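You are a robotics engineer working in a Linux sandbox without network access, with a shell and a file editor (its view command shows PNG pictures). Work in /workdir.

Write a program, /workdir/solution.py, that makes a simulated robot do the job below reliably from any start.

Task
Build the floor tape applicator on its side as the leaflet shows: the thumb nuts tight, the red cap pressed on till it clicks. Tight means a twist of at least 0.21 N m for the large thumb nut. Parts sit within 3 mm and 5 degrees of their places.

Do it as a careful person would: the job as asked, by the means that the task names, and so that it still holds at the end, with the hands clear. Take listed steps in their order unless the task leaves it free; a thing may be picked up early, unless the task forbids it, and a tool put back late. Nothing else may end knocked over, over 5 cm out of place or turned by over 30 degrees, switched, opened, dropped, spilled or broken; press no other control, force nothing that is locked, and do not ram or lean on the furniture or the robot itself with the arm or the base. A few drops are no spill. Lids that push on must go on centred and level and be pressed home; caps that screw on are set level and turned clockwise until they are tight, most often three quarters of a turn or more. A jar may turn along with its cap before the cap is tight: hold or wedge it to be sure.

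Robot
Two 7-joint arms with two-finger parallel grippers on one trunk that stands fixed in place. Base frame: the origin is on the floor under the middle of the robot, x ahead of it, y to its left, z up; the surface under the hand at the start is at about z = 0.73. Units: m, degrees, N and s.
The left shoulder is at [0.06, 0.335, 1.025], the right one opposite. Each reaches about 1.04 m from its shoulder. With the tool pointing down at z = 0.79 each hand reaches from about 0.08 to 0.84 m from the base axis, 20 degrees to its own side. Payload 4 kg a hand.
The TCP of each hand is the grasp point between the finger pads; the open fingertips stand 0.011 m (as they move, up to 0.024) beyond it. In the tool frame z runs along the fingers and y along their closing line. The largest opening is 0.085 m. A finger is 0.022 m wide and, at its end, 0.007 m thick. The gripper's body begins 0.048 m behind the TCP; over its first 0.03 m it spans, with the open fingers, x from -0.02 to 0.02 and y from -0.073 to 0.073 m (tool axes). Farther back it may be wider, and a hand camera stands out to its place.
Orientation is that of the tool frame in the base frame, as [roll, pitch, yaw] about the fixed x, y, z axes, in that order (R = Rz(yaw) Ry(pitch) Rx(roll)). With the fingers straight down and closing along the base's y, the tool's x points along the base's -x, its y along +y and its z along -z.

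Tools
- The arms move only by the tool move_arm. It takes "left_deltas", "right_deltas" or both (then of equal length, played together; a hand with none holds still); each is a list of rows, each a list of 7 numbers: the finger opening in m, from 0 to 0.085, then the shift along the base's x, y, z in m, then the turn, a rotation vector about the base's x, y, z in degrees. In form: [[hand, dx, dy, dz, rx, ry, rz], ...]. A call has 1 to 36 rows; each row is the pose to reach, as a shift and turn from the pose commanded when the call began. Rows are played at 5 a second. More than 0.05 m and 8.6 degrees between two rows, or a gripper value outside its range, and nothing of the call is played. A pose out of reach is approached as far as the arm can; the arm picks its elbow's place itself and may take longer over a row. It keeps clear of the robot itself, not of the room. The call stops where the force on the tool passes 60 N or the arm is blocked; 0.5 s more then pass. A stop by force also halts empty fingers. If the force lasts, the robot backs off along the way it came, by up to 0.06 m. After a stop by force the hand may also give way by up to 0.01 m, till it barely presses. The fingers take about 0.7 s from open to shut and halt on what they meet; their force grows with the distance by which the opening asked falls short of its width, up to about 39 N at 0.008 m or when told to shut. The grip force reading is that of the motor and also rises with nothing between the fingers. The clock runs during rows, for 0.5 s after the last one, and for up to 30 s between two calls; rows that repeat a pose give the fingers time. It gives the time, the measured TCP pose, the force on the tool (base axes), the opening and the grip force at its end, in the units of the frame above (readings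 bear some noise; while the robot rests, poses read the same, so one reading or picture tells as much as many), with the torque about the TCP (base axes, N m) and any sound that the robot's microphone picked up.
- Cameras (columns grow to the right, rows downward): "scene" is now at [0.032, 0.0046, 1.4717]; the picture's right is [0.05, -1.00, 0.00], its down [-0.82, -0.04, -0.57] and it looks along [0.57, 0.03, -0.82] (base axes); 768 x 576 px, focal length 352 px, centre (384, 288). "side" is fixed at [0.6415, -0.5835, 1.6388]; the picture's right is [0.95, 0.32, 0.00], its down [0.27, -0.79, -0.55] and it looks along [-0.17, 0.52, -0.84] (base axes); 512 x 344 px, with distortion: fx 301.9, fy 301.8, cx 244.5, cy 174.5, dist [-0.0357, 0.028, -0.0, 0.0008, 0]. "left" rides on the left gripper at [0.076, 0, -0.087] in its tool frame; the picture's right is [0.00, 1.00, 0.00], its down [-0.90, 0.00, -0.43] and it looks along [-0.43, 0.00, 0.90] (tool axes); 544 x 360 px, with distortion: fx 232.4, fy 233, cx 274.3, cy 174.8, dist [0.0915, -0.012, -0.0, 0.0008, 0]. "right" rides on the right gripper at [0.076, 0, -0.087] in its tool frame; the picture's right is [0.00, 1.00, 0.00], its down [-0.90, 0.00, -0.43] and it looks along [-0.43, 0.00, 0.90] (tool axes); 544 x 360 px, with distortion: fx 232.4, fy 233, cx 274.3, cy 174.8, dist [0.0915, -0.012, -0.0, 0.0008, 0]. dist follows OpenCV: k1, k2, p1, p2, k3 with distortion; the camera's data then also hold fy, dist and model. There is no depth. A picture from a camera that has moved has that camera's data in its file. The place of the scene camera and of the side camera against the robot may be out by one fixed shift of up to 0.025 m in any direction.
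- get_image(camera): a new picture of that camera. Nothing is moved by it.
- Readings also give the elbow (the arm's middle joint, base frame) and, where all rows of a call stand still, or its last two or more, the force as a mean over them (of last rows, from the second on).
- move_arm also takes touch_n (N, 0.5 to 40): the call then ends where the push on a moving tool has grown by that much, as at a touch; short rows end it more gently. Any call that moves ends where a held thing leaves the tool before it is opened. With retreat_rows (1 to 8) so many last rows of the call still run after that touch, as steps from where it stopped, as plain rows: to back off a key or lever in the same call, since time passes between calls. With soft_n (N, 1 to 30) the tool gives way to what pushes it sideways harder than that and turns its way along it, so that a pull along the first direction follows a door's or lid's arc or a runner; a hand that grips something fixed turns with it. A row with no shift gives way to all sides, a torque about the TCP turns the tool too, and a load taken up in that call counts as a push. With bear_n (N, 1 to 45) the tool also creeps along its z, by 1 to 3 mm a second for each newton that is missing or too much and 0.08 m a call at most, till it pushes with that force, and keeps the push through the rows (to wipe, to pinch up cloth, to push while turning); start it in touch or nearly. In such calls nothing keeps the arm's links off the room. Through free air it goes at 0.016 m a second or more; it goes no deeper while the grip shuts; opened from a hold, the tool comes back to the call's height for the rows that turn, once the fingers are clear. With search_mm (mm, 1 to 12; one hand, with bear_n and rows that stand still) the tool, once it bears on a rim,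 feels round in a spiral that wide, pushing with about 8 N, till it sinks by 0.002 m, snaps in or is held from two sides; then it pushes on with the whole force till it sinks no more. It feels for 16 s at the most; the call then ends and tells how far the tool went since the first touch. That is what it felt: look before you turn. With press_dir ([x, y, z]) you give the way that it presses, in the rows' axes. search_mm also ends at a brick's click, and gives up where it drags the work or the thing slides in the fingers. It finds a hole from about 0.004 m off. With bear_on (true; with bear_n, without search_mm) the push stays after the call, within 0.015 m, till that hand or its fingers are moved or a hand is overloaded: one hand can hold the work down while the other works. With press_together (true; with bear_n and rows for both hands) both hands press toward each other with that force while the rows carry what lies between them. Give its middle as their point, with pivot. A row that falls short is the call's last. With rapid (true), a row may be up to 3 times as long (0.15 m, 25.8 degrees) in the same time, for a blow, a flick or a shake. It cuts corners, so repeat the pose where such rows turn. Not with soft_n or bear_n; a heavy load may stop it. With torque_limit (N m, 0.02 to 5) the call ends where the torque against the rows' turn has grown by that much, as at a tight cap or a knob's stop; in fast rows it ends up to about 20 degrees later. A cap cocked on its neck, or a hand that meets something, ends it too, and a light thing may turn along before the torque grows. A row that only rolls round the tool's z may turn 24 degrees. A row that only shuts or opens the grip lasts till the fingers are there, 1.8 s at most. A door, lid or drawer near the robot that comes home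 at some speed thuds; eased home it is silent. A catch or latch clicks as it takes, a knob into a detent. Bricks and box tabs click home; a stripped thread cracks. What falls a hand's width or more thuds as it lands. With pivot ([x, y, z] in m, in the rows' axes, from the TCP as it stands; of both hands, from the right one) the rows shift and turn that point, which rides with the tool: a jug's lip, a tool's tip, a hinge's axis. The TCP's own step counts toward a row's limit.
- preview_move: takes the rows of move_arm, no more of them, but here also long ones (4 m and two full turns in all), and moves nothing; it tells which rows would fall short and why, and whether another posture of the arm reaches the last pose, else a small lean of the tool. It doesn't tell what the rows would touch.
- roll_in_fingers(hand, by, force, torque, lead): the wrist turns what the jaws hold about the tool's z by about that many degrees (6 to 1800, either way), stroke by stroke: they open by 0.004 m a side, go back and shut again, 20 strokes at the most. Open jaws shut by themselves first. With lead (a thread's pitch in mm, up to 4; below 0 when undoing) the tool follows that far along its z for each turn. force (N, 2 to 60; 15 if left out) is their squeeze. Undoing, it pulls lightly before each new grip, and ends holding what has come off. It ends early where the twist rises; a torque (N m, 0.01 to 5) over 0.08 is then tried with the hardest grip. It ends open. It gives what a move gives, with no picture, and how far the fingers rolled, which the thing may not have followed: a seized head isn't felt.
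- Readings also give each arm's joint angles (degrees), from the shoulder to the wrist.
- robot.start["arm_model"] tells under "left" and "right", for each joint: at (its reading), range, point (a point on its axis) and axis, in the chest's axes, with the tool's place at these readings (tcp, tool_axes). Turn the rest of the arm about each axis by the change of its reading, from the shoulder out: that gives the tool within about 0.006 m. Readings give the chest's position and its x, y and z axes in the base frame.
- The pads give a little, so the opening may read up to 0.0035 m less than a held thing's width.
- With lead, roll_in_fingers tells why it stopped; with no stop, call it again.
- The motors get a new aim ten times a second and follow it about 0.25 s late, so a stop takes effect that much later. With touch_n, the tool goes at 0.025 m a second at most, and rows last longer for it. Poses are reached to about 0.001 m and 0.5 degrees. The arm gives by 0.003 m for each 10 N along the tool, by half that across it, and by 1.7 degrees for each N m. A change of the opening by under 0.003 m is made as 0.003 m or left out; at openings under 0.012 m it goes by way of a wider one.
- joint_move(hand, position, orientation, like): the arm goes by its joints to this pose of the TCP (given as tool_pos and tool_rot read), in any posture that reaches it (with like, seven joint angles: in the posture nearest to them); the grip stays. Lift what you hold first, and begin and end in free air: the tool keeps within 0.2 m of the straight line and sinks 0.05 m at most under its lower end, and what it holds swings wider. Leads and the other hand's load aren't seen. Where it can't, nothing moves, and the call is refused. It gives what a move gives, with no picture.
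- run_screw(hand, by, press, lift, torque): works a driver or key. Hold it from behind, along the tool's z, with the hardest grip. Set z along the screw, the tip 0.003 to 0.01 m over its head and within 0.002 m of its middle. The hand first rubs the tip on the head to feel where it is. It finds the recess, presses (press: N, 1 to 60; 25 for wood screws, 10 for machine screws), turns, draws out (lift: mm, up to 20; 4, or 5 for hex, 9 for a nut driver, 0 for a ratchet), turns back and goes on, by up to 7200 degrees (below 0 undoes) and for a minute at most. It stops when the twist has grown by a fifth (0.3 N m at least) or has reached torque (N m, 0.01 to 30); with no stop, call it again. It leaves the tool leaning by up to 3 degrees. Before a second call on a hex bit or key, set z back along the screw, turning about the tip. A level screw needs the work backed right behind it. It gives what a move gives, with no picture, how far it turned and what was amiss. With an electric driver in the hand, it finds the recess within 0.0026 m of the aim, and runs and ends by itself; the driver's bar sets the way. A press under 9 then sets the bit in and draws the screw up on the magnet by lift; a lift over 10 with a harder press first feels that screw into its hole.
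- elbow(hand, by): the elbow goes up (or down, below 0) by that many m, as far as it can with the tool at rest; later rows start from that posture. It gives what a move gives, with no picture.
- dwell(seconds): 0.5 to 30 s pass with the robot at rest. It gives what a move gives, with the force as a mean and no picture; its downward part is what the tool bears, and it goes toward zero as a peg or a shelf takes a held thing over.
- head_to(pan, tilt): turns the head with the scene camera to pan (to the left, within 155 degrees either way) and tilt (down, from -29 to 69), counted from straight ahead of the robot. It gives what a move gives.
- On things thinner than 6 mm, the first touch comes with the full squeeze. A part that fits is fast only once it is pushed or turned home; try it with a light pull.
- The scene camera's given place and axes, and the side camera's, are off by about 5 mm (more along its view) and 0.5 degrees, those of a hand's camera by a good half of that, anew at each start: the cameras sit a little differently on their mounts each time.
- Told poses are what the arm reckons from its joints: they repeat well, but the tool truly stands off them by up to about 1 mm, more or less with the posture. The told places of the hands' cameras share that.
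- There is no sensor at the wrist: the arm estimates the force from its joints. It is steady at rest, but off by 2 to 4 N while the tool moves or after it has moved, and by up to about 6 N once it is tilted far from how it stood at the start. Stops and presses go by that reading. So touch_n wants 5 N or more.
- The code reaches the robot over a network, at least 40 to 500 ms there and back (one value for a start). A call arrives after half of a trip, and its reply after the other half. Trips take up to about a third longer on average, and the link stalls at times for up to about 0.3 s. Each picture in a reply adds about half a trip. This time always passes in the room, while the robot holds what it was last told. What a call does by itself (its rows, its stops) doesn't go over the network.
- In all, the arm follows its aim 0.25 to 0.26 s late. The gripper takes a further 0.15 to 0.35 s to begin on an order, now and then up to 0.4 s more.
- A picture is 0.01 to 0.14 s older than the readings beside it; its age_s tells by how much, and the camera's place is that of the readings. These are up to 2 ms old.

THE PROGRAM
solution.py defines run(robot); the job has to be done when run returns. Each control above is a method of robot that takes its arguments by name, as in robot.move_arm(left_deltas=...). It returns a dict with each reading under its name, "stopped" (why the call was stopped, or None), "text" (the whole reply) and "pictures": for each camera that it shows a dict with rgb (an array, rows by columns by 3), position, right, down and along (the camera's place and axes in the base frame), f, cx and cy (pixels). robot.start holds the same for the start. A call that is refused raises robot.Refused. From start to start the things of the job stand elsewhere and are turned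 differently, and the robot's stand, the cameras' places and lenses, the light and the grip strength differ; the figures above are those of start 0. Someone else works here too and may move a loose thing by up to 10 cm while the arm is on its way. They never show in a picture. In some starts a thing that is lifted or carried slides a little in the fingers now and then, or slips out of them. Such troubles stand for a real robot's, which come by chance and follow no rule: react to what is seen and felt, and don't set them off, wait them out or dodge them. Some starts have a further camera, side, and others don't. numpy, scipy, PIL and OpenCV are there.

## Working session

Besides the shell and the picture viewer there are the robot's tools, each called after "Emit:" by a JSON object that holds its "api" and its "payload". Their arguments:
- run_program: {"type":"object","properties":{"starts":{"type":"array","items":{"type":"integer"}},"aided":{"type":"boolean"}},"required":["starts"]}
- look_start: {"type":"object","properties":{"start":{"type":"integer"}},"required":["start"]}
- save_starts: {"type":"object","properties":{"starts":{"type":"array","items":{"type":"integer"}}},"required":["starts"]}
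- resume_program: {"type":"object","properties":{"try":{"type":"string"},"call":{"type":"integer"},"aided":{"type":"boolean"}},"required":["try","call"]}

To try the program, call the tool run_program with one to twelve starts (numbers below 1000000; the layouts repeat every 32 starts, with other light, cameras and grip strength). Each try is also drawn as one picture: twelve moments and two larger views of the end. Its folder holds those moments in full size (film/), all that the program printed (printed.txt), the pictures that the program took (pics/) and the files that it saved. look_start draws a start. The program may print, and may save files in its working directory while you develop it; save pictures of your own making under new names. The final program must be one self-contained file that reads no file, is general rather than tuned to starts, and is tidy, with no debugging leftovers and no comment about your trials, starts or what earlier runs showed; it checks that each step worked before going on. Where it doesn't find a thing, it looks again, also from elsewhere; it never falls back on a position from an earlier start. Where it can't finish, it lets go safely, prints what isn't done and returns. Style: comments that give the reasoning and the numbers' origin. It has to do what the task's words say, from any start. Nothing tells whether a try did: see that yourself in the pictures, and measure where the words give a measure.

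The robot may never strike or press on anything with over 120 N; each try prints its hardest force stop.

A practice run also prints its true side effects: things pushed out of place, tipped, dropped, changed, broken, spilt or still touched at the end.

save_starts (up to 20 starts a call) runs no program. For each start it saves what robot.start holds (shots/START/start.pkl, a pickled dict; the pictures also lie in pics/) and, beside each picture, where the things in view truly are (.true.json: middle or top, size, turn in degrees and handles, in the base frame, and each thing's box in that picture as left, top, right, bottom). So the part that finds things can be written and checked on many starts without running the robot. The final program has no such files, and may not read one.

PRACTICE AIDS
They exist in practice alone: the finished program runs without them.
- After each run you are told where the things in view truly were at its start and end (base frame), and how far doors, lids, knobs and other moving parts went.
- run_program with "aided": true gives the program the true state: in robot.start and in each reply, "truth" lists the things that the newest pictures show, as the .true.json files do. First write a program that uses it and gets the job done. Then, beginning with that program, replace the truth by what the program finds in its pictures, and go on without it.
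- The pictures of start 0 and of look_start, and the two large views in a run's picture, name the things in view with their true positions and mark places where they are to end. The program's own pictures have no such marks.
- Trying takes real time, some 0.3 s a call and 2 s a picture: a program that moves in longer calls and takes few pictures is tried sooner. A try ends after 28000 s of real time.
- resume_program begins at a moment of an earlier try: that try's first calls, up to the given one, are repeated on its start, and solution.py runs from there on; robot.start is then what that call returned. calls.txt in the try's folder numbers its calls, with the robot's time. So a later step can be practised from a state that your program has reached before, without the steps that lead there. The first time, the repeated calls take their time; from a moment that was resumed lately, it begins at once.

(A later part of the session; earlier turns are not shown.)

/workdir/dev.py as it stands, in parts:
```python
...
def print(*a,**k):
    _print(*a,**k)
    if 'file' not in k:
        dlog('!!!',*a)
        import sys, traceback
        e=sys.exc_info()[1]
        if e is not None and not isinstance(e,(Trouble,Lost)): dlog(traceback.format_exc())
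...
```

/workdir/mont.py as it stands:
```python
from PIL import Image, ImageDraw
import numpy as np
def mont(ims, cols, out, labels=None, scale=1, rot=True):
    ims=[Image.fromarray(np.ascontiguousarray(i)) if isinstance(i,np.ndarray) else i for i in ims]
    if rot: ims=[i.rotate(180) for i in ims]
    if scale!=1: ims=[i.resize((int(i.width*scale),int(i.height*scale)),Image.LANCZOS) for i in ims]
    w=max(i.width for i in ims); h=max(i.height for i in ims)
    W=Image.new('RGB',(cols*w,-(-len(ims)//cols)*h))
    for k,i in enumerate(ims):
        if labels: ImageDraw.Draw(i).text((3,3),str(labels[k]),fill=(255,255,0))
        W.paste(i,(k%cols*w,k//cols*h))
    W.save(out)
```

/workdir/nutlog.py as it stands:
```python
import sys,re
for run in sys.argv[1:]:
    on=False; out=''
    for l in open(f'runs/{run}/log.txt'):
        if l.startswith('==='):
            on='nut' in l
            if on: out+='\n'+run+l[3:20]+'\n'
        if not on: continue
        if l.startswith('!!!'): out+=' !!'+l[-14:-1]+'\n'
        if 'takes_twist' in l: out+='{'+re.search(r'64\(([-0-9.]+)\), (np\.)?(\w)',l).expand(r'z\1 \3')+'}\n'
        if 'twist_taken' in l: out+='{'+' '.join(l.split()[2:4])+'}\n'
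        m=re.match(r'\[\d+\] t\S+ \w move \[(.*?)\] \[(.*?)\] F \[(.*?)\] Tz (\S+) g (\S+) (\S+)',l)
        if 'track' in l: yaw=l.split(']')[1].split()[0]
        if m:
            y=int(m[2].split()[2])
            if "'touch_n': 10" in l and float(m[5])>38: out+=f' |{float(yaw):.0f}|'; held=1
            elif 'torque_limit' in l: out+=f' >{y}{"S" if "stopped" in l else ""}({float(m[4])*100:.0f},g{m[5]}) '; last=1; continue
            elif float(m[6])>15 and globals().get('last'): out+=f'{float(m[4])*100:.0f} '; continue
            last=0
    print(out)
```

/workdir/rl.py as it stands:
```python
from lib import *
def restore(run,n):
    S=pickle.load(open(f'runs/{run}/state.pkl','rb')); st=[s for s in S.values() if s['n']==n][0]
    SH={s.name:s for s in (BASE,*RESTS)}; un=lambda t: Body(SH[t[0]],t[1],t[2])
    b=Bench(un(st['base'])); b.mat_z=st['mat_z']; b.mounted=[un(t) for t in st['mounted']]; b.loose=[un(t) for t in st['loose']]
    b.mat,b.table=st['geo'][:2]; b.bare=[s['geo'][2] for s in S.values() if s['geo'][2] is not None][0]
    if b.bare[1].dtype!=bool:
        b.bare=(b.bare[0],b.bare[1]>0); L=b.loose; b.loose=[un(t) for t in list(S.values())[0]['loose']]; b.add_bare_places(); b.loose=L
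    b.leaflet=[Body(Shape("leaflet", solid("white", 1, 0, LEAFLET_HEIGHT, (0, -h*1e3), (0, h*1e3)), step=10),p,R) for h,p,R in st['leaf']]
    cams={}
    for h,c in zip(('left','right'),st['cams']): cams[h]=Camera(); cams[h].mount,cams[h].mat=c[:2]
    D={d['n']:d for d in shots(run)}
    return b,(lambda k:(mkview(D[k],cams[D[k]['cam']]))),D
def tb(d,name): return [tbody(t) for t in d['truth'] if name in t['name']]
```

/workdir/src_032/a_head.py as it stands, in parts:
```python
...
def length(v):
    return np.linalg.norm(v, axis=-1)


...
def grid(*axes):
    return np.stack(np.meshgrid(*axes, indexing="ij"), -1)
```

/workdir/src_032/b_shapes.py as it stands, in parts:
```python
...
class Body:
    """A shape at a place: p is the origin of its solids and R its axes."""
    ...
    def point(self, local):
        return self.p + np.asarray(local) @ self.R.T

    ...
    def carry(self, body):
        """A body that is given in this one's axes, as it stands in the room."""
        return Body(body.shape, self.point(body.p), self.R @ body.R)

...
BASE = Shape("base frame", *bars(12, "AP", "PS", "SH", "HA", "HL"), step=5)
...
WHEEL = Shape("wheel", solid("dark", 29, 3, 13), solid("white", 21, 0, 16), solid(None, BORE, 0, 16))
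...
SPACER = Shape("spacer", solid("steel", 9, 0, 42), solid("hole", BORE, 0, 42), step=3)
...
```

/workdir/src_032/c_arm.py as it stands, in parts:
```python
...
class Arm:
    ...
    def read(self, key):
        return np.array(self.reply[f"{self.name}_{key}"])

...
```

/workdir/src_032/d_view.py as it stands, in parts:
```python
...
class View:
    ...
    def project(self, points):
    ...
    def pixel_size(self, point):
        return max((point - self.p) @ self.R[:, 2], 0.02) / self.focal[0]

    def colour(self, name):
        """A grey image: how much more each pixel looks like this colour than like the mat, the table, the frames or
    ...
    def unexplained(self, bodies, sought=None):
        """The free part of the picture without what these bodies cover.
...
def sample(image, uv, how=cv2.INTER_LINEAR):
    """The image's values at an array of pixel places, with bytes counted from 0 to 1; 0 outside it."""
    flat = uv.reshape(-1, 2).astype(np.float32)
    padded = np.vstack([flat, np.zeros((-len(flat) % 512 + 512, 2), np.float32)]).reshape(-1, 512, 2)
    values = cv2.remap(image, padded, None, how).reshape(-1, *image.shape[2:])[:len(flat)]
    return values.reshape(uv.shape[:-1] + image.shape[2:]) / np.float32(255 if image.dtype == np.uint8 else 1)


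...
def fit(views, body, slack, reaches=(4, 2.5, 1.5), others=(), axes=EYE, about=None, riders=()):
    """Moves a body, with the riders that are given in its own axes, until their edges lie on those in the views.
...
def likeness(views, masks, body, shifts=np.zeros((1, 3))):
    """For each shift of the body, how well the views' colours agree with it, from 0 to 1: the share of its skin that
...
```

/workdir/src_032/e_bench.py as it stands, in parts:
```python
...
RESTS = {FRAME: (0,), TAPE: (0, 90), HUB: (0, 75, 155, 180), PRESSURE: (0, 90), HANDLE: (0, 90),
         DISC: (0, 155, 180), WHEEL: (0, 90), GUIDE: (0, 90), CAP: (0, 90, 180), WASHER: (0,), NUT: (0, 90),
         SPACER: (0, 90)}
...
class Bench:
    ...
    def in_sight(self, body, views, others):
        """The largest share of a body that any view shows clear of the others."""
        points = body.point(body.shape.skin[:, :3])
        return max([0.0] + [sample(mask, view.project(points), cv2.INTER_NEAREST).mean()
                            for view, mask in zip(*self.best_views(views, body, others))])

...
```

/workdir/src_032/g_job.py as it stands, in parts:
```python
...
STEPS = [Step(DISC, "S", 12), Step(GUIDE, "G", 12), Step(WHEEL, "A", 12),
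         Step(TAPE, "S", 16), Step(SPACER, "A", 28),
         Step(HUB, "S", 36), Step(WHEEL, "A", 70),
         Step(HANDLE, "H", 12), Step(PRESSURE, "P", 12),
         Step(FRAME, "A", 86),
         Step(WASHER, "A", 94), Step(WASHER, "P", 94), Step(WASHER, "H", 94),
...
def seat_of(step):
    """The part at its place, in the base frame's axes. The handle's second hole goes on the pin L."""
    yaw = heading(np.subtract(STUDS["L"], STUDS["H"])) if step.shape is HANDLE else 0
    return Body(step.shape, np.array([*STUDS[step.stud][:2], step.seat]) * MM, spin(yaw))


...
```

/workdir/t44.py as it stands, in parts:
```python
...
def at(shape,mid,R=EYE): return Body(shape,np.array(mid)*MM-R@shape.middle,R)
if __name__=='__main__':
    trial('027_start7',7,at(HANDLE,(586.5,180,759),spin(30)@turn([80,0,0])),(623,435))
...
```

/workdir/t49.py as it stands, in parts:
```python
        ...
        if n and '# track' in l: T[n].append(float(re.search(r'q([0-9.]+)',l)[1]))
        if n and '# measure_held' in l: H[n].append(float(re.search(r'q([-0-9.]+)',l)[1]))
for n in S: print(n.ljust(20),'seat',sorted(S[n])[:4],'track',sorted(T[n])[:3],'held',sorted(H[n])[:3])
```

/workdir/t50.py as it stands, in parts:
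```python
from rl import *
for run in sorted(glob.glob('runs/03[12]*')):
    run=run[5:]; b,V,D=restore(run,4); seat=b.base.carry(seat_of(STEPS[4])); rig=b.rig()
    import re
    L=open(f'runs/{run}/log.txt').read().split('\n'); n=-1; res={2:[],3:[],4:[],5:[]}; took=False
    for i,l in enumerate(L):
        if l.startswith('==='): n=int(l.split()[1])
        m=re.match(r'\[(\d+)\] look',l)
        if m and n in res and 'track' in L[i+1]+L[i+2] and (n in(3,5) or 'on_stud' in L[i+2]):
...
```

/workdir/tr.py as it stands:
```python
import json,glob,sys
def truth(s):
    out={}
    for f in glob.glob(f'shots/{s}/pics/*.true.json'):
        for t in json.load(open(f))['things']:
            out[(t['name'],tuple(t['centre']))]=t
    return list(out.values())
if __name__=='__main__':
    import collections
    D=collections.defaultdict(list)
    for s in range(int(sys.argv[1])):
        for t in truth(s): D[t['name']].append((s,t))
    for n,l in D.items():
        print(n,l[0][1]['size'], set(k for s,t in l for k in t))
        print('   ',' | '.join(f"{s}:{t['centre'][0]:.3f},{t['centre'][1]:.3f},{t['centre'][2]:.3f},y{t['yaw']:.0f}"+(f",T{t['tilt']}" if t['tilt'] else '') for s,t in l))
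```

```bash
cd /workdir && ls runs | tr '\n' ' '; python3 nutlog.py 032_start48 032_start34 031_start16 031_start17 031_start18 031_start19 031_start20 | sed 's/|-[0-9]*| >-[0-9]*([-0-9]*,g[0-9.]*)/./g' | cut -c1-220
```

```text
002_start0 003_start0 004_start0 005_start0 005_start1 006_start0 006_start1 007_start9 008_start13 008_start2 008_start4 009_start13 010_start13 011_start1 011_start10 011_start11 011_start14 011_start2 011_start3 011_start4 011_start5 011_start6 011_start7 011_start8 011_start9 012_start8 012_start9 013_start0 014_start0 015_start0 016_start0 017_start0 018_start0 019_start0 020_start0 021_start0 021_start4 022_start1 022_start13 023_start0 023_start1 023_start2 023_start3 023_start4 023_start5 024_start3 025_start0 025_start13 025_start14 025_start4 025_start6 025_start8 025_start9 026_start1 026_start10 026_start11 026_start12 026_start14 026_start15 026_start2 026_start3 026_start5 026_start6 026_start7 026_start9 027_start10 027_start12 027_start15 027_start5 027_start7 027_start9 028_start12 029_start12 030_start7 031_start16 031_start17 031_start18 031_start19 031_start20 032_start34 032_start38 032_start43 032_start46 032_start48 032_start52 
032_start48 14 thumb nut A c
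 !! where it was
 .  .  |-89| >150S(-16,g29.6) -29 -26 -19 -7 -32 -38 -18 -9 -2 {z-0.14 =0.00}
 >-77(-14,g29.6)  .  |-89| >156S(-24,g28.7) -19 -18 -21 -9 -30 -25 -34 -33 -10 {z-0.16 =0.00}
 >123S(-21,g28.7) -24 -15 -6 0 -21 -15 -5 -9 -22 {z-0.16 =0.00}
 >-74(0,g28.7)  |-89| >165S(-22,g29.9) -12 -1 -18 -2 -7 -9 -16 -29 -15 {z-0.16 =0.00}
 >-82(-7,g29.9)  .  .  |-88| >103S(-25,g29.9) 13 11 0 9 16 17 23 6 18 28 39 {z-0.14 =0.36}

032_start48 15 thumb nut P c
 |-88| >111S(-13,g29.2) -15 -6 -11 -12 -12 -9 -11 -16 -8 {z-0.17 =0.00}
 >-96(-7,g29.2)  .  |-88| >6S(-7,g29.9) -9 -14 -7 -4 -5 -13 -4 12 3 -8 -14 -19 {z-0.15 =0.00}
 >-53S(-14,g29.9)  .  |-87| >73S(-11,g29.9) -19 1 1 -19 -10 4 -15 -12 -4 {z-0.15 =0.00}
 >-94(-23,g29.6)  .  |-87| >122S(-21,g29.9) -7 -5 -4 -22 -14 -22 -19 -21 -19 {z-0.16 =0.00}
 >-62S(-30,g29.9)  .  |-87| >7S(-24,g29.2) 62 51 40 23 {z-0.16 =0.60}

032_start48 16 thumb nut H c
 .  .  .  .  |-87| >-51S(-5,g29.6)  .  .  .  |-87| >55S(-45,g29.6) -9 6 6 2 25 7 26 7 8 1 -7 1 11 11 32 42 {z-0.13 =0.37}
 !!tor is built.


032_start34 14 thumb nut A c
 .  .  .  .  .  |-90| >32S(14,g29.6) 15 20 -1 3 3 -4 -3 4 13 {z0.03 =0.00}
 >-50S(-8,g29.6)  .  |-90| >2S(7,g29.6) 1 3 1 10 0 14 13 -2 4 {z0.01 =0.00}
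 >-85(8,g29.6)  |-90| >57S(-35,g29.6) 16 12 32 29 50 66 {z0.01 =0.43}

032_start34 15 thumb nut P c
 .  .  .  .  .  .  .  |-87| >69S(-6,g30.0) -2 -1 8 12 10 12 2 3 -3 {z0.02 =0.00}
 >34S(-1,g30.0) -1 -2 3 -3 1 -5 -1 4 2 {z0.02 =0.00}
 >-103(-1,g30.0)  |-87| >84S(-18,g28.9) 25 33 32 51 {z0.02 =0.33}

032_start34 16 thumb nut H c
 |-87| >166S(1,g28.9) 2 -5 0 7 4 5 4 6 6 {z0.11 =0.00}
 >-91(-2,g28.9)  .  .  .  .  .  .  .  |-88| >72S(-31,g28.9) 30 33 22 37 42 50 {z0.04 =0.34}
 !!tor is built.


031_start16 14 thumb nut A c
 .  .  .  |-89| >-27S(22,g29.9)  .  .  .  .  |-89| >56S(-12,g29.3) 33 43 42 35 66 57 {z0.09 T}

031_start16 15 thumb nut P c
 .  .  |-87| >-76S(9,g29.9)  .  .  .  .  .  |-86| >68S(9,g29.3) 67 49 51 44 {z0.13 T}

031_start16 16 thumb nut H c
 .  .  .  .  |-86| >120S(18,g29.6) 17 16 10 3 12 14 13 10 {z0.07 F}
 >-84(11,g29.6)  .  .  .  |-86| >74S(-13,g28.7) 35 33 32 48 46 47 {z0.08 T}
 !!tor is built.


031_start17 14 thumb nut A c
 .  .  .  .  .  .  |-91| >85S(-9,g29.9) -9 -3 13 12 8 -1 11 10 {z-0.0 F}
 >-66S(2,g29.9)  .  |-91| >16S(-23,g28.8) 19 25 33 27 40 37 22 23 25 9 10 9 3 17 {z0.01 F}
 >-85(24,g29.2)  |-91| >149S(-4,g29.5) 31 17 21 11 13 6 -1 17 {z0.02 F}
 >-84(-3,g29.2)  |-91| >152S(-11,g29.2) 37 21 22 15 23 20 10 -2 20 25 40 20 28 9 7 19 7 -3 {z0.01 F}
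 >-91(27,g29.5)  |-91| >147S(-11,g29.5) 20 24 25 18 7 -1 -1 21 {z0.01 F}
 >99S(-35,g29.2) 9 27 28 34 24 29 16 20 21 9 -4 21 29 28 32 23 17 -2 11 9 1 {z0.01 F}
 >-83(-1,g29.2)  |-91| >151S(-8,g29.2) 33 18 18 20 5 15 14 -2 {z0.01 F}
 >-92(13,g29.5)  |-91| >152S(-11,g29.2) 32 25 19 24 7 9 7 3 {z0.0 F}
 >-92(24,g29.5)  |-92| >164S(-27,g29.5) 14 12 24 16 31 20 29 20 16 12 16 -1 8 30 41 20 18 24 19 17 8 7 0 26 {z0.0 F}
 >-87(25,g28.8)  |-92| >163S(-30,g29.5) -6 22 17 29 28 23 19 21 16 13 -2 -5 {z-0.0 F}
 >-92(25,g29.5)  !!n't get tight
 |-92| >150S(-9,g29.2) 25 35 22 24 19 14 4 -6 25 30 24 13 15 13 20 9 7 9 10 22 20 20 18 17 {z-0.02 F}
 >20S(-21,g29.9) 14 11 6 6 1 22 33 24 22 27 23 2 8 10 6 19 39 21 19 21 14 11 8 -1 {z-0.02 F}
 >-68S(-17,g29.5)  |-93| >149S(-6,g29.2) 12 22 31 19 9 15 16 17 32 39 27 20 13 13 10 9 7 13 28 33 23 26 26 10 {z0.0 F}
 >-84(-7,g29.5)  |-93| >149S(0,g29.2) 31 24 31 12 19 5 14 5 20 27 21 20 22 16 12 16 2 -6 {z0.01 F}
 >48S(-21,g29.9) 21 12 12 2 18 29 32 29 39 22 18 15 9 10 2 27 42 35 17 25 26 22 12 12 {z0.01 F}
 >-41S(-23,g29.9)  |-93| >148S(-4,g29.2) 28 30 22 18 14 4 6 0 {z0.01 F}
 >-85(8,g29.2)  |-93| >164S(-23,g29.5) -3 12 18 30 33 29 27 24 13 27 18 12 -3 20 13 34 19 14 21 5 16 8 4 24 {z0.01 F}
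 >80S(-24,g29.9) 17 14 15 11 15 2 31 35 29 19 27 14 16 11 5 17 40 29 19 17 25 25 18 16 {z0.01 F}
 >-91(42,g29.2)  |-94| >118S(-7,g29.2) 41 20 22 17 14 17 14 2 12 {z0.02 F}
 >-88(12,g29.2)  |-94| >148S(-4,g29.2) 25 34 24 22 21 15 12 -4 24 41 39 35 {z0.01 T}

031_start17 15 thumb nut P c
 .  .  .  .  .  .  .  .  |-95| >60S(-22,g28.8) 23 24 28 26 40 27 21 20 12 30 11 9 5 37 40 26 32 24 24 24 20 8 -2 22 {z0.01 F}
 >-101(20,g28.8)  |-95| >134S(-18,g29.5) 40 32 29 16 12 11 7 22 34 38 26 24 25 20 18 8 -1 16 32 23 29 24 22 27 {z0.02 F}
 >-108(28,g29.5)  |-96| >136S(-4,g29.2) 41 31 24 25 14 4 14 15 22 37 38 26 25 24 18 9 6 10 18 39 38 22 16 34 {z0.02 F}
 >-105(47,g29.2)  |-96| >136S(1,g29.2) 38 26 31 27 22 20 7 8 28 48 27 27 35 30 19 14 12 8 31 37 27 26 23 18 {z0.02 F}
 >41S(-9,g29.5) 29 23 24 21 11 13 4 22 43 27 27 28 15 23 16 9 -2 27 35 32 33 30 25 29 {z0.02 F}
 >-100(9,g29.2)  |-96| >136S(10,g29.2) 30 29 34 16 19 15 13 4 20 18 30 33 17 18 18 17 5 3 19 44 44 26 {z0.02 T}

031_start17 16 thumb nut H c
 .  .  .  .  .  .  .  .  |-99| >48S(-25,g28.8) 31 31 35 32 29 17 16 26 19 8 5 5 26 40 31 18 15 11 10 11 10 7 {z0.0 F}
 >-97(24,g29.9)  |-99| >156S(-11,g29.2) 18 21 24 3 14 6 2 2 {z0.0 F}
 >-98(9,g29.9)  |-99| >159S(-10,g29.2) 32 26 12 34 13 -1 7 4 -15 {z0.0 F}
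 >-98(17,g29.9)  |-99| >158S(3,g29.2) 36 3 21 10 23 18 -2 3 {z0.01 F}
 >-96(22,g29.9)  |-99| >156S(3,g29.2) 24 18 10 17 12 13 12 11 -4 {z0.01 F}
 >-90(19,g29.5)  |-100| >153S(-5,g29.2) 25 11 15 26 11 11 6 -13 {z0.01 F}
 >117S(-19,g29.5) 25 6 22 -2 11 -19 23 38 {z0.01 F}
 >-28S(-11,g29.2) 26 26 21 18 -8 6 17 7 {z0.01 F}
 >-91(35,g29.5)  .  .  !!n't get tight
 |-101| >151S(-3,g29.2) 41 33 23 21 2 17 8 -4 {z-0.0 F}
 >-92(21,g29.5)  |-101| >150S(4,g29.2) 22 23 23 29 8 8 14 -12 30 34 38 11 7 13 26 25 0 14 36 31 24 37 38 {z-0.01 T}
 !!tor is built.


031_start18 14 thumb nut A c
 .  .  |-91| >30S(8,g29.6) 13 8 10 6 3 10 -4 -4 {z0.01 F}
 >-4S(2,g29.6) 6 7 -3 8 -6 -4 -2 -8 {z0.01 F}
 >-47S(0,g29.6)  |-91| >144S(11,g29.6) 17 9 13 1 5 7 0 2 {z0.0 F}
 >-21S(7,g29.6) 13 10 1 -1 -2 -4 1 2 {z0.0 F}
 >-75(14,g29.6)  |-91| >54S(1,g29.6) 6 10 5 9 2 3 8 3 {z0.0 F}
 >18S(1,g29.6) 1 8 1 11 7 9 2 5 {z0.0 F}
 >-27S(3,g29.6)  .  |-91| >127S(3,g29.6) 9 2 4 6 7 5 6 3 {z-0.02 F}
 >-77(1,g29.6)  .  |-91| >20S(-10,g30.0) 23 25 26 23 17 14 21 18 8 27 24 20 38 41 29 {z-0.02 T}

031_start18 15 thumb nut P c
 .  .  .  .  .  .  .  .  |-90| >5S(-20,g29.6) 34 26 28 21 19 14 28 48 46 43 {z-0.01 T}

031_start18 16 thumb nut H c
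 .  .  .  |-90| >100S(3,g29.6) 4 10 3 2 3 6 7 9 {z0.0 F}
 >-84(9,g29.6)  .  .  .  .  |-90| >60S(5,g29.2) 48 32 26 18 17 22 16 -3 30 43 36 {z0.01 T}
 !!tor is built.


031_start19 14 thumb nut A c
 .  .  |-89| >114S(-15,g29.9) -23 -1 -16 -21 -19 -28 -2 -14 {z-0.12 F}
 >-90(-4,g29.9)  .  |-89| >148S(-29,g29.6) -14 -8 -34 -7 -13 -29 -11 -5 {z-0.16 F}
 >90S(-26,g29.6) -17 -7 -21 -24 -16 -23 -17 -41 {z-0.16 F}
 >-52S(-17,g29.2)  |-89| >95S(-32,g29.6) -19 1 -16 -13 -21 -8 -14 -24 {z-0.17 F}
 >-58S(-21,g29.6)  .  .  |-90| >34S(-30,g29.2) 2 -2 -5 18 11 20 27 {z-0.18 T}

031_start19 15 thumb nut P c
 .  .  .  |-89| >121S(6,g29.2) -28 -36 -14 -10 -8 -20 -16 -9 {z-0.18 F}
 >95S(-24,g29.2) -20 -18 -34 -38 -14 -11 -6 -36 {z-0.18 F}
 >-99(-23,g29.2)  .  .  .  .  |-88| >68S(-52,g28.9) 9 -14 22 20 16 6 8 26 2 -4 -14 -7 31 34 {z-0.17 T}

031_start19 16 thumb nut H c
 .  .  .  |-90| >153S(-33,g29.2) -23 -14 -25 -13 -34 -1 -48 -20 {z-0.18 F}
 >-91(-20,g28.9)  .  .  .  .  |-91| >70S(-43,g29.2) -18 17 -7 -1 32 27 33 {z-0.18 T}
 !!tor is built.


031_start20 14 thumb nut A c
 .  .  |-89| >71S(-5,g29.6) 12 9 0 -1 4 9 -3 5 {z0.02 F}
 >-43S(2,g29.6)  .  .  .  .  .  |-89| >38S(-11,g29.6) 34 32 19 19 5 9 31 39 38 30 {z0.03 T}

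031_start20 15 thumb nut P c
 .  .  |-87| >143S(-2,g29.6) 0 6 9 9 8 12 4 7 {z0.05 F}
 >-111(15,g29.6)  .  .  .  .  .  |-87| >74S(-16,g29.3) 38 28 31 38 44 37 {z0.04 T}

031_start20 16 thumb nut H c
 |-87| >125S(16,g29.3) 15 5 1 -2 5 2 -4 2 {z0.03 F}
 >-89(18,g29.3)  .  .  .  .  .  .  .  |-88| >70S(-15,g28.9) 33 43 37 51 {z0.03 T}
 !!tor is built.
```

```bash
cd /workdir && cat ll.sh lib.py | head -80; for r in 032_start38 032_start43 032_start34; do echo $r; ./ll.sh $r 4 4 | grep -E "look|on_stud|!!!" | head -24 | cut -c1-100 | tr '\n' ';'; echo; done
```

```text
# ll.sh RUN [from-step to-step] : compact log
awk -v a=${2:-0} -v b=${3:-99} '/^===/{n=$2} n>=a&&n<=b' runs/$1/log.txt | grep -v "\] look" | sed -E 's/ J \[[^]]*\] Ey [-0-9.]+//; s/ \([0-9.]+s\)$//; s/ move / /; s/\[ +/[/g; s/  +/ /g; s/-?180 0 //; s/ax\[0.0, 0.0, 1.0\]//' | cut -c1-190
import pickle,time,glob,os
exec(''.join(open(f).read() for f in sorted(glob.glob('/workdir/src/[a-g]_*.py'))))
np.set_printoptions(precision=2,suppress=True,linewidth=200)
from mont import mont
def shots(run): return [d for f in sorted(glob.glob(f'/workdir/runs/{run}/shots*.pkl')) for d in pickle.load(open(f,'rb'))]
def mkview(d,cam=None):
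    if cam is None: cam=Camera(); cam.mount=d.get('mount',np.zeros(6))
    v=View(d['pic'],cam,d.get('hand')); v.n=d['n']; return v
def draw(v,bodies,scale=1,box=None):
    im=cv2.resize(v.rgb.clip(0,255).astype(np.uint8),None,fx=scale,fy=scale,interpolation=cv2.INTER_CUBIC)
    for b in bodies:
        for u in (v.project(b.edges(v.p)[:,:3])+0.5)*scale-0.5:
            if 0<=u[0]<im.shape[1]-1 and 0<=u[1]<im.shape[0]-1: im[int(u[1]+.5),int(u[0]+.5)]=(0,255,255)
    if box is not None:
        c=(v.project(box[0])*scale).astype(int); h=box[1]; im=np.pad(im,((h,h),(h,h),(0,0))); c=np.clip(c,0,[im.shape[1]-2*h,im.shape[0]-2*h]); im=im[c[1]:c[1]+2*h,c[0]:c[0]+2*h]
    return im
import json
from tr import truth as _truth
NAMES={'applicator wheel':WHEEL,'axle spacer':SPACER,'pressure roller':PRESSURE,'guide roller':GUIDE,'spool disc':DISC,'blue court tape roll':TAPE,'spool hub':HUB,'applicator handle':HANDLE,'side frame':FRAME,'steel washer':WASHER,'large thumb nut':NUT,'spool cap':CAP}
def tbody(t):
    sh=NAMES.get(t['name'])
    if sh is None: return None
    R=spin(t['yaw'])
    if t.get('tilt'): R=turn([0,t['tilt'],0])@R
    return Body(sh,np.array(t['centre'])-R@sh.middle,R)
def tthings(s):
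    T=[]
    for d in shots(RUNS[s])[::-1]:
        for t in d['truth'] or []:
            if not any(o['name']==t['name'] and length(np.array(o['centre'])-t['centre'])<0.02 for o in T): T.append(t)
    for t in _truth(s):
        if not any(o['name']==t['name'] and length(np.array(o['centre'])-t['centre'])<0.02 for o in T): T.append(t)
    return T
def tbodies(s):
    out=[b for b in map(tbody,tthings(s)) if b]
    sf=[b for b in out if b.shape is FRAME][0]
    return out+[Body(BASE,at_height(sf.middle-[0.0075,0.2452,0],0.74),spin(-90))]
RUNS={s:f'011_start{s}' for s in (1,2,4,5,6,7,10,14,11)}; RUNS.update({8:'012_start8',9:'012_start9'})
def survey_views(s):
    S=shots(RUNS[s]); out={}
    for h in('left','right'):
        L=[d for d in S if d['cam']==h]
        if len(L)<6: continue
        c=Camera(); c.mount=L[-1]['mount']; out[h]=[mkview(d,c) for d in L]
    return out
def crop(v,p,bodies=(),h=24,sc=6,col=None):
    c=v.project(p).astype(int); src=v.rgb if col is None else np.dstack([v.colour(col)]*3)
    im=np.pad(src,((h,h),(h,h),(0,0)))[c[1]:c[1]+2*h,c[0]:c[0]+2*h].clip(0,255).astype(np.uint8)
    if im.shape[:2]!=(2*h,2*h): return np.zeros((2*h*sc,2*h*sc,3),np.uint8)
    im=cv2.resize(im,None,fx=sc,fy=sc,interpolation=cv2.INTER_CUBIC)
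    for b in bodies:
        for u in ((v.project(b.edges(v.p)[:,:3])-c+h+0.5)*sc-0.5).round().astype(int): cv2.circle(im,(int(u[0]),int(u[1])),1,(0,255,255),-1)
    return im
def setup(s):
    V=survey_views(s); B=tbodies(s)
    be=Bench(calibrate(V['left'][0].camera,V['left'][:5],B[-1])[0])
    for h in V: be.learn_mat_colour(V[h][:5])
    views=sum(V.values(),[]); be.map_table(views); return be,views,B
032_start38
 # on_stud 0.4; # on_stud 0.42; # on_stud 0.48; # look_at_seat None;!!! spacer on A: the spacer isn't on its stud;!!! spacer on A: the spacer isn't where it was;!!! Stopped: no spacer is to be found. Not done: spacer on A, spool hub on S, wheel on A, handle on ;
032_start43
 # on_stud 0.55; # on_stud 0.63; # on_stud 0.48; # look_at_seat None;!!! spacer on A: the spacer isn't on its stud;!!! spacer on A: the spacer isn't where it was;!!! spacer on A: the spacer isn't where it was;!!! spacer on A: there was no room to grip the spacer;!!! spacer on A: there was no room to grip the spacer;!!! Stopped: no spacer is to be found. Not done: spacer on A, spool hub on S, wheel on A, handle on ;
032_start34
 # on_stud 0.8; # look_at_seat (True, array([0.2, 0.1, -0.1]), '');
```

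```bash
cd /workdir && cat > t51.py <<'E'
from rl import *
import re
# crops of the spacer's seat, present and absent
def cases():
    for run in sorted(glob.glob('runs/03[12]*'))+sorted(glob.glob('runs/027*')):
        run=run[5:]
        try: b,V,D=restore(run,4)
        except Exception: continue
        L=open(f'runs/{run}/log.txt').read().split('\n'); n=-1
        for i,l in enumerate(L):
            if l.startswith('==='): n=int(l.split()[1])
            m=re.match(r'\[(\d+)\] look',l)
            if m and n in (2,3,4,5) and 'track' in L[i+1]+L[i+2] and (n in(3,5) or 'on_stud' in L[i+2]):
                v=V(int(m[1])); t=[x for x in D[int(m[1])].get('notes',[]) if 'track' in x]
                if t: b.base=Body(BASE,*t[-1]['track'][0][1:])
                seat=b.base.carry(seat_of(STEPS[4]))
                oth=[Body({s.name:s for s in RESTS}[o[0]],o[1],o[2]) for o in t[-1]['others']] if t else []
                oth=[o for o in oth if o.shape not in (SPACER,WHEEL)]
                if b.in_sight(seat,[v],oth)>0.8: yield run,n,v,b,seat
if __name__=='__main__':
    P=[];A=[]
    for run,n,v,b,seat in cases():
        if n in (3,5): continue
        size=v.pixel_size(seat.middle); uv=v.project(seat.middle)+grid(*[np.linspace(-0.035,0.035,150)/size]*2)
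        im=np.ascontiguousarray(sample(v.rgb,uv).transpose(1,0,2).clip(0,255).astype(np.uint8)); cv2.putText(im,run[-2:]+':'+str(v.n),(2,12),0,0.4,(255,0,0))
        (P if n==4 else A).append(im)
    ims=P+A[:10]; ims+=[ims[0]*0]*(-len(ims)%10)
    cv2.imwrite('v/a.png',np.vstack([np.hstack(ims[i:i+10]) for i in range(0,len(ims),10)])[...,::-1]); print(len(P),len(A))
E
OMP_NUM_THREADS=1 python3 t51.py
```

```text
Traceback (most recent call last):
  File "/workdir/t51.py", line 22, in <module>
    for run,n,v,b,seat in cases():
                          ~~~~~^^
  File "/workdir/t51.py", line 14, in cases
    v=V(int(m[1])); t=[x for x in D[int(m[1])].get('notes',[]) if 'track' in x]
  File "/workdir/rl.py", line 13, in <lambda>
    return b,(lambda k:(mkview(D[k],cams[D[k]['cam']]))),D
                               ~^^^
KeyError: 161
```

View /workdir/v/a.png

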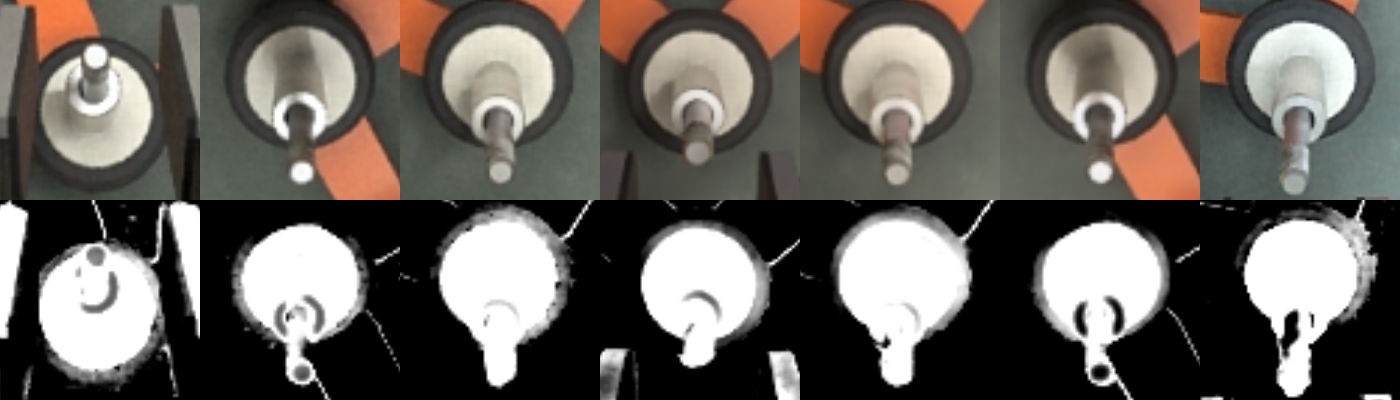

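```bash
cd /workdir && cat > t51.py <<'E'
from rl import *
import re
def cases():
    for run in sorted(glob.glob('runs/03[12]*'))+sorted(glob.glob('runs/02[67]*')):
        run=run[5:]
        try: b,V,D=restore(run,4)
        except Exception: continue
        L=open(f'runs/{run}/log.txt').read().split('\n'); n=-1; state=None
        for i,l in enumerate(L):
            if l.startswith('==='): n=int(l.split()[1])
            if n==3: state='absent'
            if n==4 and i+2<len(L) and 'measure_held' in L[i+1]: state=None
            if n==4 and i+2<len(L) and 'on_stud' in L[i+2]: state='present'
            if n==6 and 'take' in l: break
            m=re.match(r'\[(\d+)\] look',l)
            if m and int(m[1]) in D:
                t=[x for x in D[int(m[1])].get('notes',[]) if 'track' in x]
                if t: b.base=Body(BASE,*t[-1]['track'][0][1:])
                if not state or 'measure_held' in L[i+1]: continue
                v=V(int(m[1])); seat=b.base.carry(seat_of(STEPS[4]))
                if b.in_sight(seat,[v],[])>0.8: yield run,state,v,b,seat
if __name__=='__main__':
    P=[];A=[]
    for run,n,v,b,seat in cases():
        top=seat.point([0,0,0.042]); off=length((v.p-top)[:2])/(v.p-top)[2]*42; d=length(v.p-top)
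        if not 20<off<50 or d>0.33: continue
        rig=b.rig(); mask=v.unexplained(rig,seat)
        v.colours['steel']=np.maximum(v.colour('steel'),np.uint8(255*((v.tint-v.camera.mat)[...,0]>0.9)))
        body,e=fit([v],seat,(.5,.5,.5,0,0,0),others=rig); lk=likeness([v],[mask],body)[0]
        print(run,n,v.n,f'off {off:.0f} d {d:.2f} edges {e:.2f} like {lk:.2f} sum {e+lk:.2f}')
        size=v.pixel_size(seat.middle); uv=v.project(seat.middle)+grid(*[np.linspace(-0.045,0.045,150)/size]*2)
        im=np.ascontiguousarray(sample(v.rgb,uv).transpose(1,0,2).clip(0,255).astype(np.uint8)); cv2.putText(im,run[-2:]+':'+str(v.n)+f' {e:.2f} {lk:.2f}',(2,12),0,0.4,(255,0,0))
        (P if n=='present' else A).append(im)
    ims=P[:30]+A[:20]; ims+=[ims[0]*0]*(-len(ims)%10)
    cv2.imwrite('v/a.png',np.vstack([np.hstack(ims[i:i+10]) for i in range(0,len(ims),10)])[...,::-1]); print(len(P),len(A))
E
OMP_NUM_THREADS=1 python3 t51.py | sort -k2,2 -s
```

```text
51 3
032_start38 absent 145 off 33 d 0.23 edges 0.21 like -0.01 sum 0.20
032_start43 absent 134 off 41 d 0.24 edges 0.17 like -0.18 sum -0.01
032_start48 absent 134 off 47 d 0.28 edges 0.18 like -0.04 sum 0.15
032_start38 present 188 off 23 d 0.26 edges 0.78 like 0.49 sum 1.27
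032_start38 present 191 off 23 d 0.26 edges 0.89 like 0.68 sum 1.57
032_start38 present 194 off 22 d 0.26 edges 0.78 like 0.83 sum 1.62
032_start38 present 196 off 30 d 0.29 edges 0.71 like 0.87 sum 1.58
032_start38 present 198 off 30 d 0.29 edges 0.65 like 0.85 sum 1.50
032_start38 present 205 off 26 d 0.29 edges 0.72 like 0.77 sum 1.49
032_start38 present 207 off 28 d 0.29 edges 0.77 like 0.78 sum 1.56
032_start38 present 227 off 40 d 0.32 edges 0.78 like 0.63 sum 1.40
032_start38 present 235 off 33 d 0.30 edges 0.83 like 0.73 sum 1.56
032_start38 present 237 off 24 d 0.27 edges 0.83 like 0.61 sum 1.44
032_start38 present 245 off 27 d 0.29 edges 0.65 like 0.80 sum 1.46
032_start38 present 247 off 28 d 0.29 edges 0.75 like 0.81 sum 1.56
032_start38 present 262 off 41 d 0.32 edges 0.71 like 0.66 sum 1.37
032_start38 present 270 off 38 d 0.31 edges 0.85 like 0.53 sum 1.38
032_start38 present 272 off 28 d 0.28 edges 0.77 like 0.76 sum 1.52
032_start38 present 278 off 29 d 0.29 edges 0.81 like 0.80 sum 1.61
032_start38 present 280 off 27 d 0.29 edges 0.83 like 0.78 sum 1.61
032_start38 present 297 off 26 d 0.29 edges 0.38 like 0.61 sum 0.99
032_start38 present 299 off 28 d 0.29 edges 0.87 like 0.80 sum 1.67
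032_start38 present 323 off 39 d 0.32 edges 0.81 like 0.56 sum 1.37
032_start38 present 325 off 30 d 0.29 edges 0.74 like 0.66 sum 1.41
032_start38 present 330 off 29 d 0.29 edges 0.71 like 0.80 sum 1.51
032_start38 present 332 off 27 d 0.29 edges 0.69 like 0.77 sum 1.46
032_start38 present 363 off 38 d 0.31 edges 0.73 like 0.44 sum 1.17
032_start38 present 371 off 27 d 0.27 edges 0.91 like 0.57 sum 1.48
032_start38 present 373 off 21 d 0.26 edges 0.87 like 0.41 sum 1.28
032_start38 present 376 off 22 d 0.26 edges 0.77 like 0.85 sum 1.62
032_start38 present 381 off 27 d 0.29 edges 0.72 like 0.71 sum 1.43
032_start38 present 383 off 28 d 0.29 edges 0.91 like 0.79 sum 1.70
032_start43 present 163 off 23 d 0.27 edges 0.70 like 0.57 sum 1.27
032_start43 present 166 off 23 d 0.27 edges 0.78 like 0.75 sum 1.53
032_start43 present 169 off 23 d 0.27 edges 0.89 like 0.27 sum 1.16
032_start43 present 173 off 27 d 0.28 edges 0.83 like 0.73 sum 1.56
032_start43 present 176 off 30 d 0.29 edges 0.79 like 0.81 sum 1.60
032_start43 present 178 off 28 d 0.29 edges 0.75 like 0.80 sum 1.55
032_start43 present 180 off 27 d 0.29 edges 0.87 like 0.78 sum 1.65
032_start43 present 208 off 33 d 0.30 edges 0.82 like 0.82 sum 1.64
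032_start43 present 213 off 35 d 0.31 edges 0.81 like 0.72 sum 1.54
032_start43 present 218 off 28 d 0.28 edges 0.59 like 0.75 sum 1.34
032_start43 present 220 off 29 d 0.28 edges 0.92 like 0.86 sum 1.78
032_start43 present 261 off 28 d 0.28 edges 0.79 like 0.82 sum 1.61
032_start43 present 263 off 29 d 0.28 edges 0.83 like 0.87 sum 1.70
032_start43 present 276 off 28 d 0.29 edges 0.87 like 0.82 sum 1.70
032_start43 present 278 off 27 d 0.29 edges 0.74 like 0.84 sum 1.58
032_start43 present 316 off 28 d 0.28 edges 0.83 like 0.83 sum 1.65
032_start43 present 318 off 28 d 0.28 edges 0.79 like 0.85 sum 1.64
032_start43 present 371 off 36 d 0.29 edges 0.80 like 0.85 sum 1.64
032_start43 present 374 off 28 d 0.30 edges 0.85 like 0.74 sum 1.59
032_start43 present 376 off 27 d 0.29 edges 0.77 like 0.73 sum 1.50
032_start43 present 401 off 33 d 0.30 edges 0.90 like 0.78 sum 1.68
032_start43 present 406 off 35 d 0.31 edges 0.89 like 0.82 sum 1.71
```

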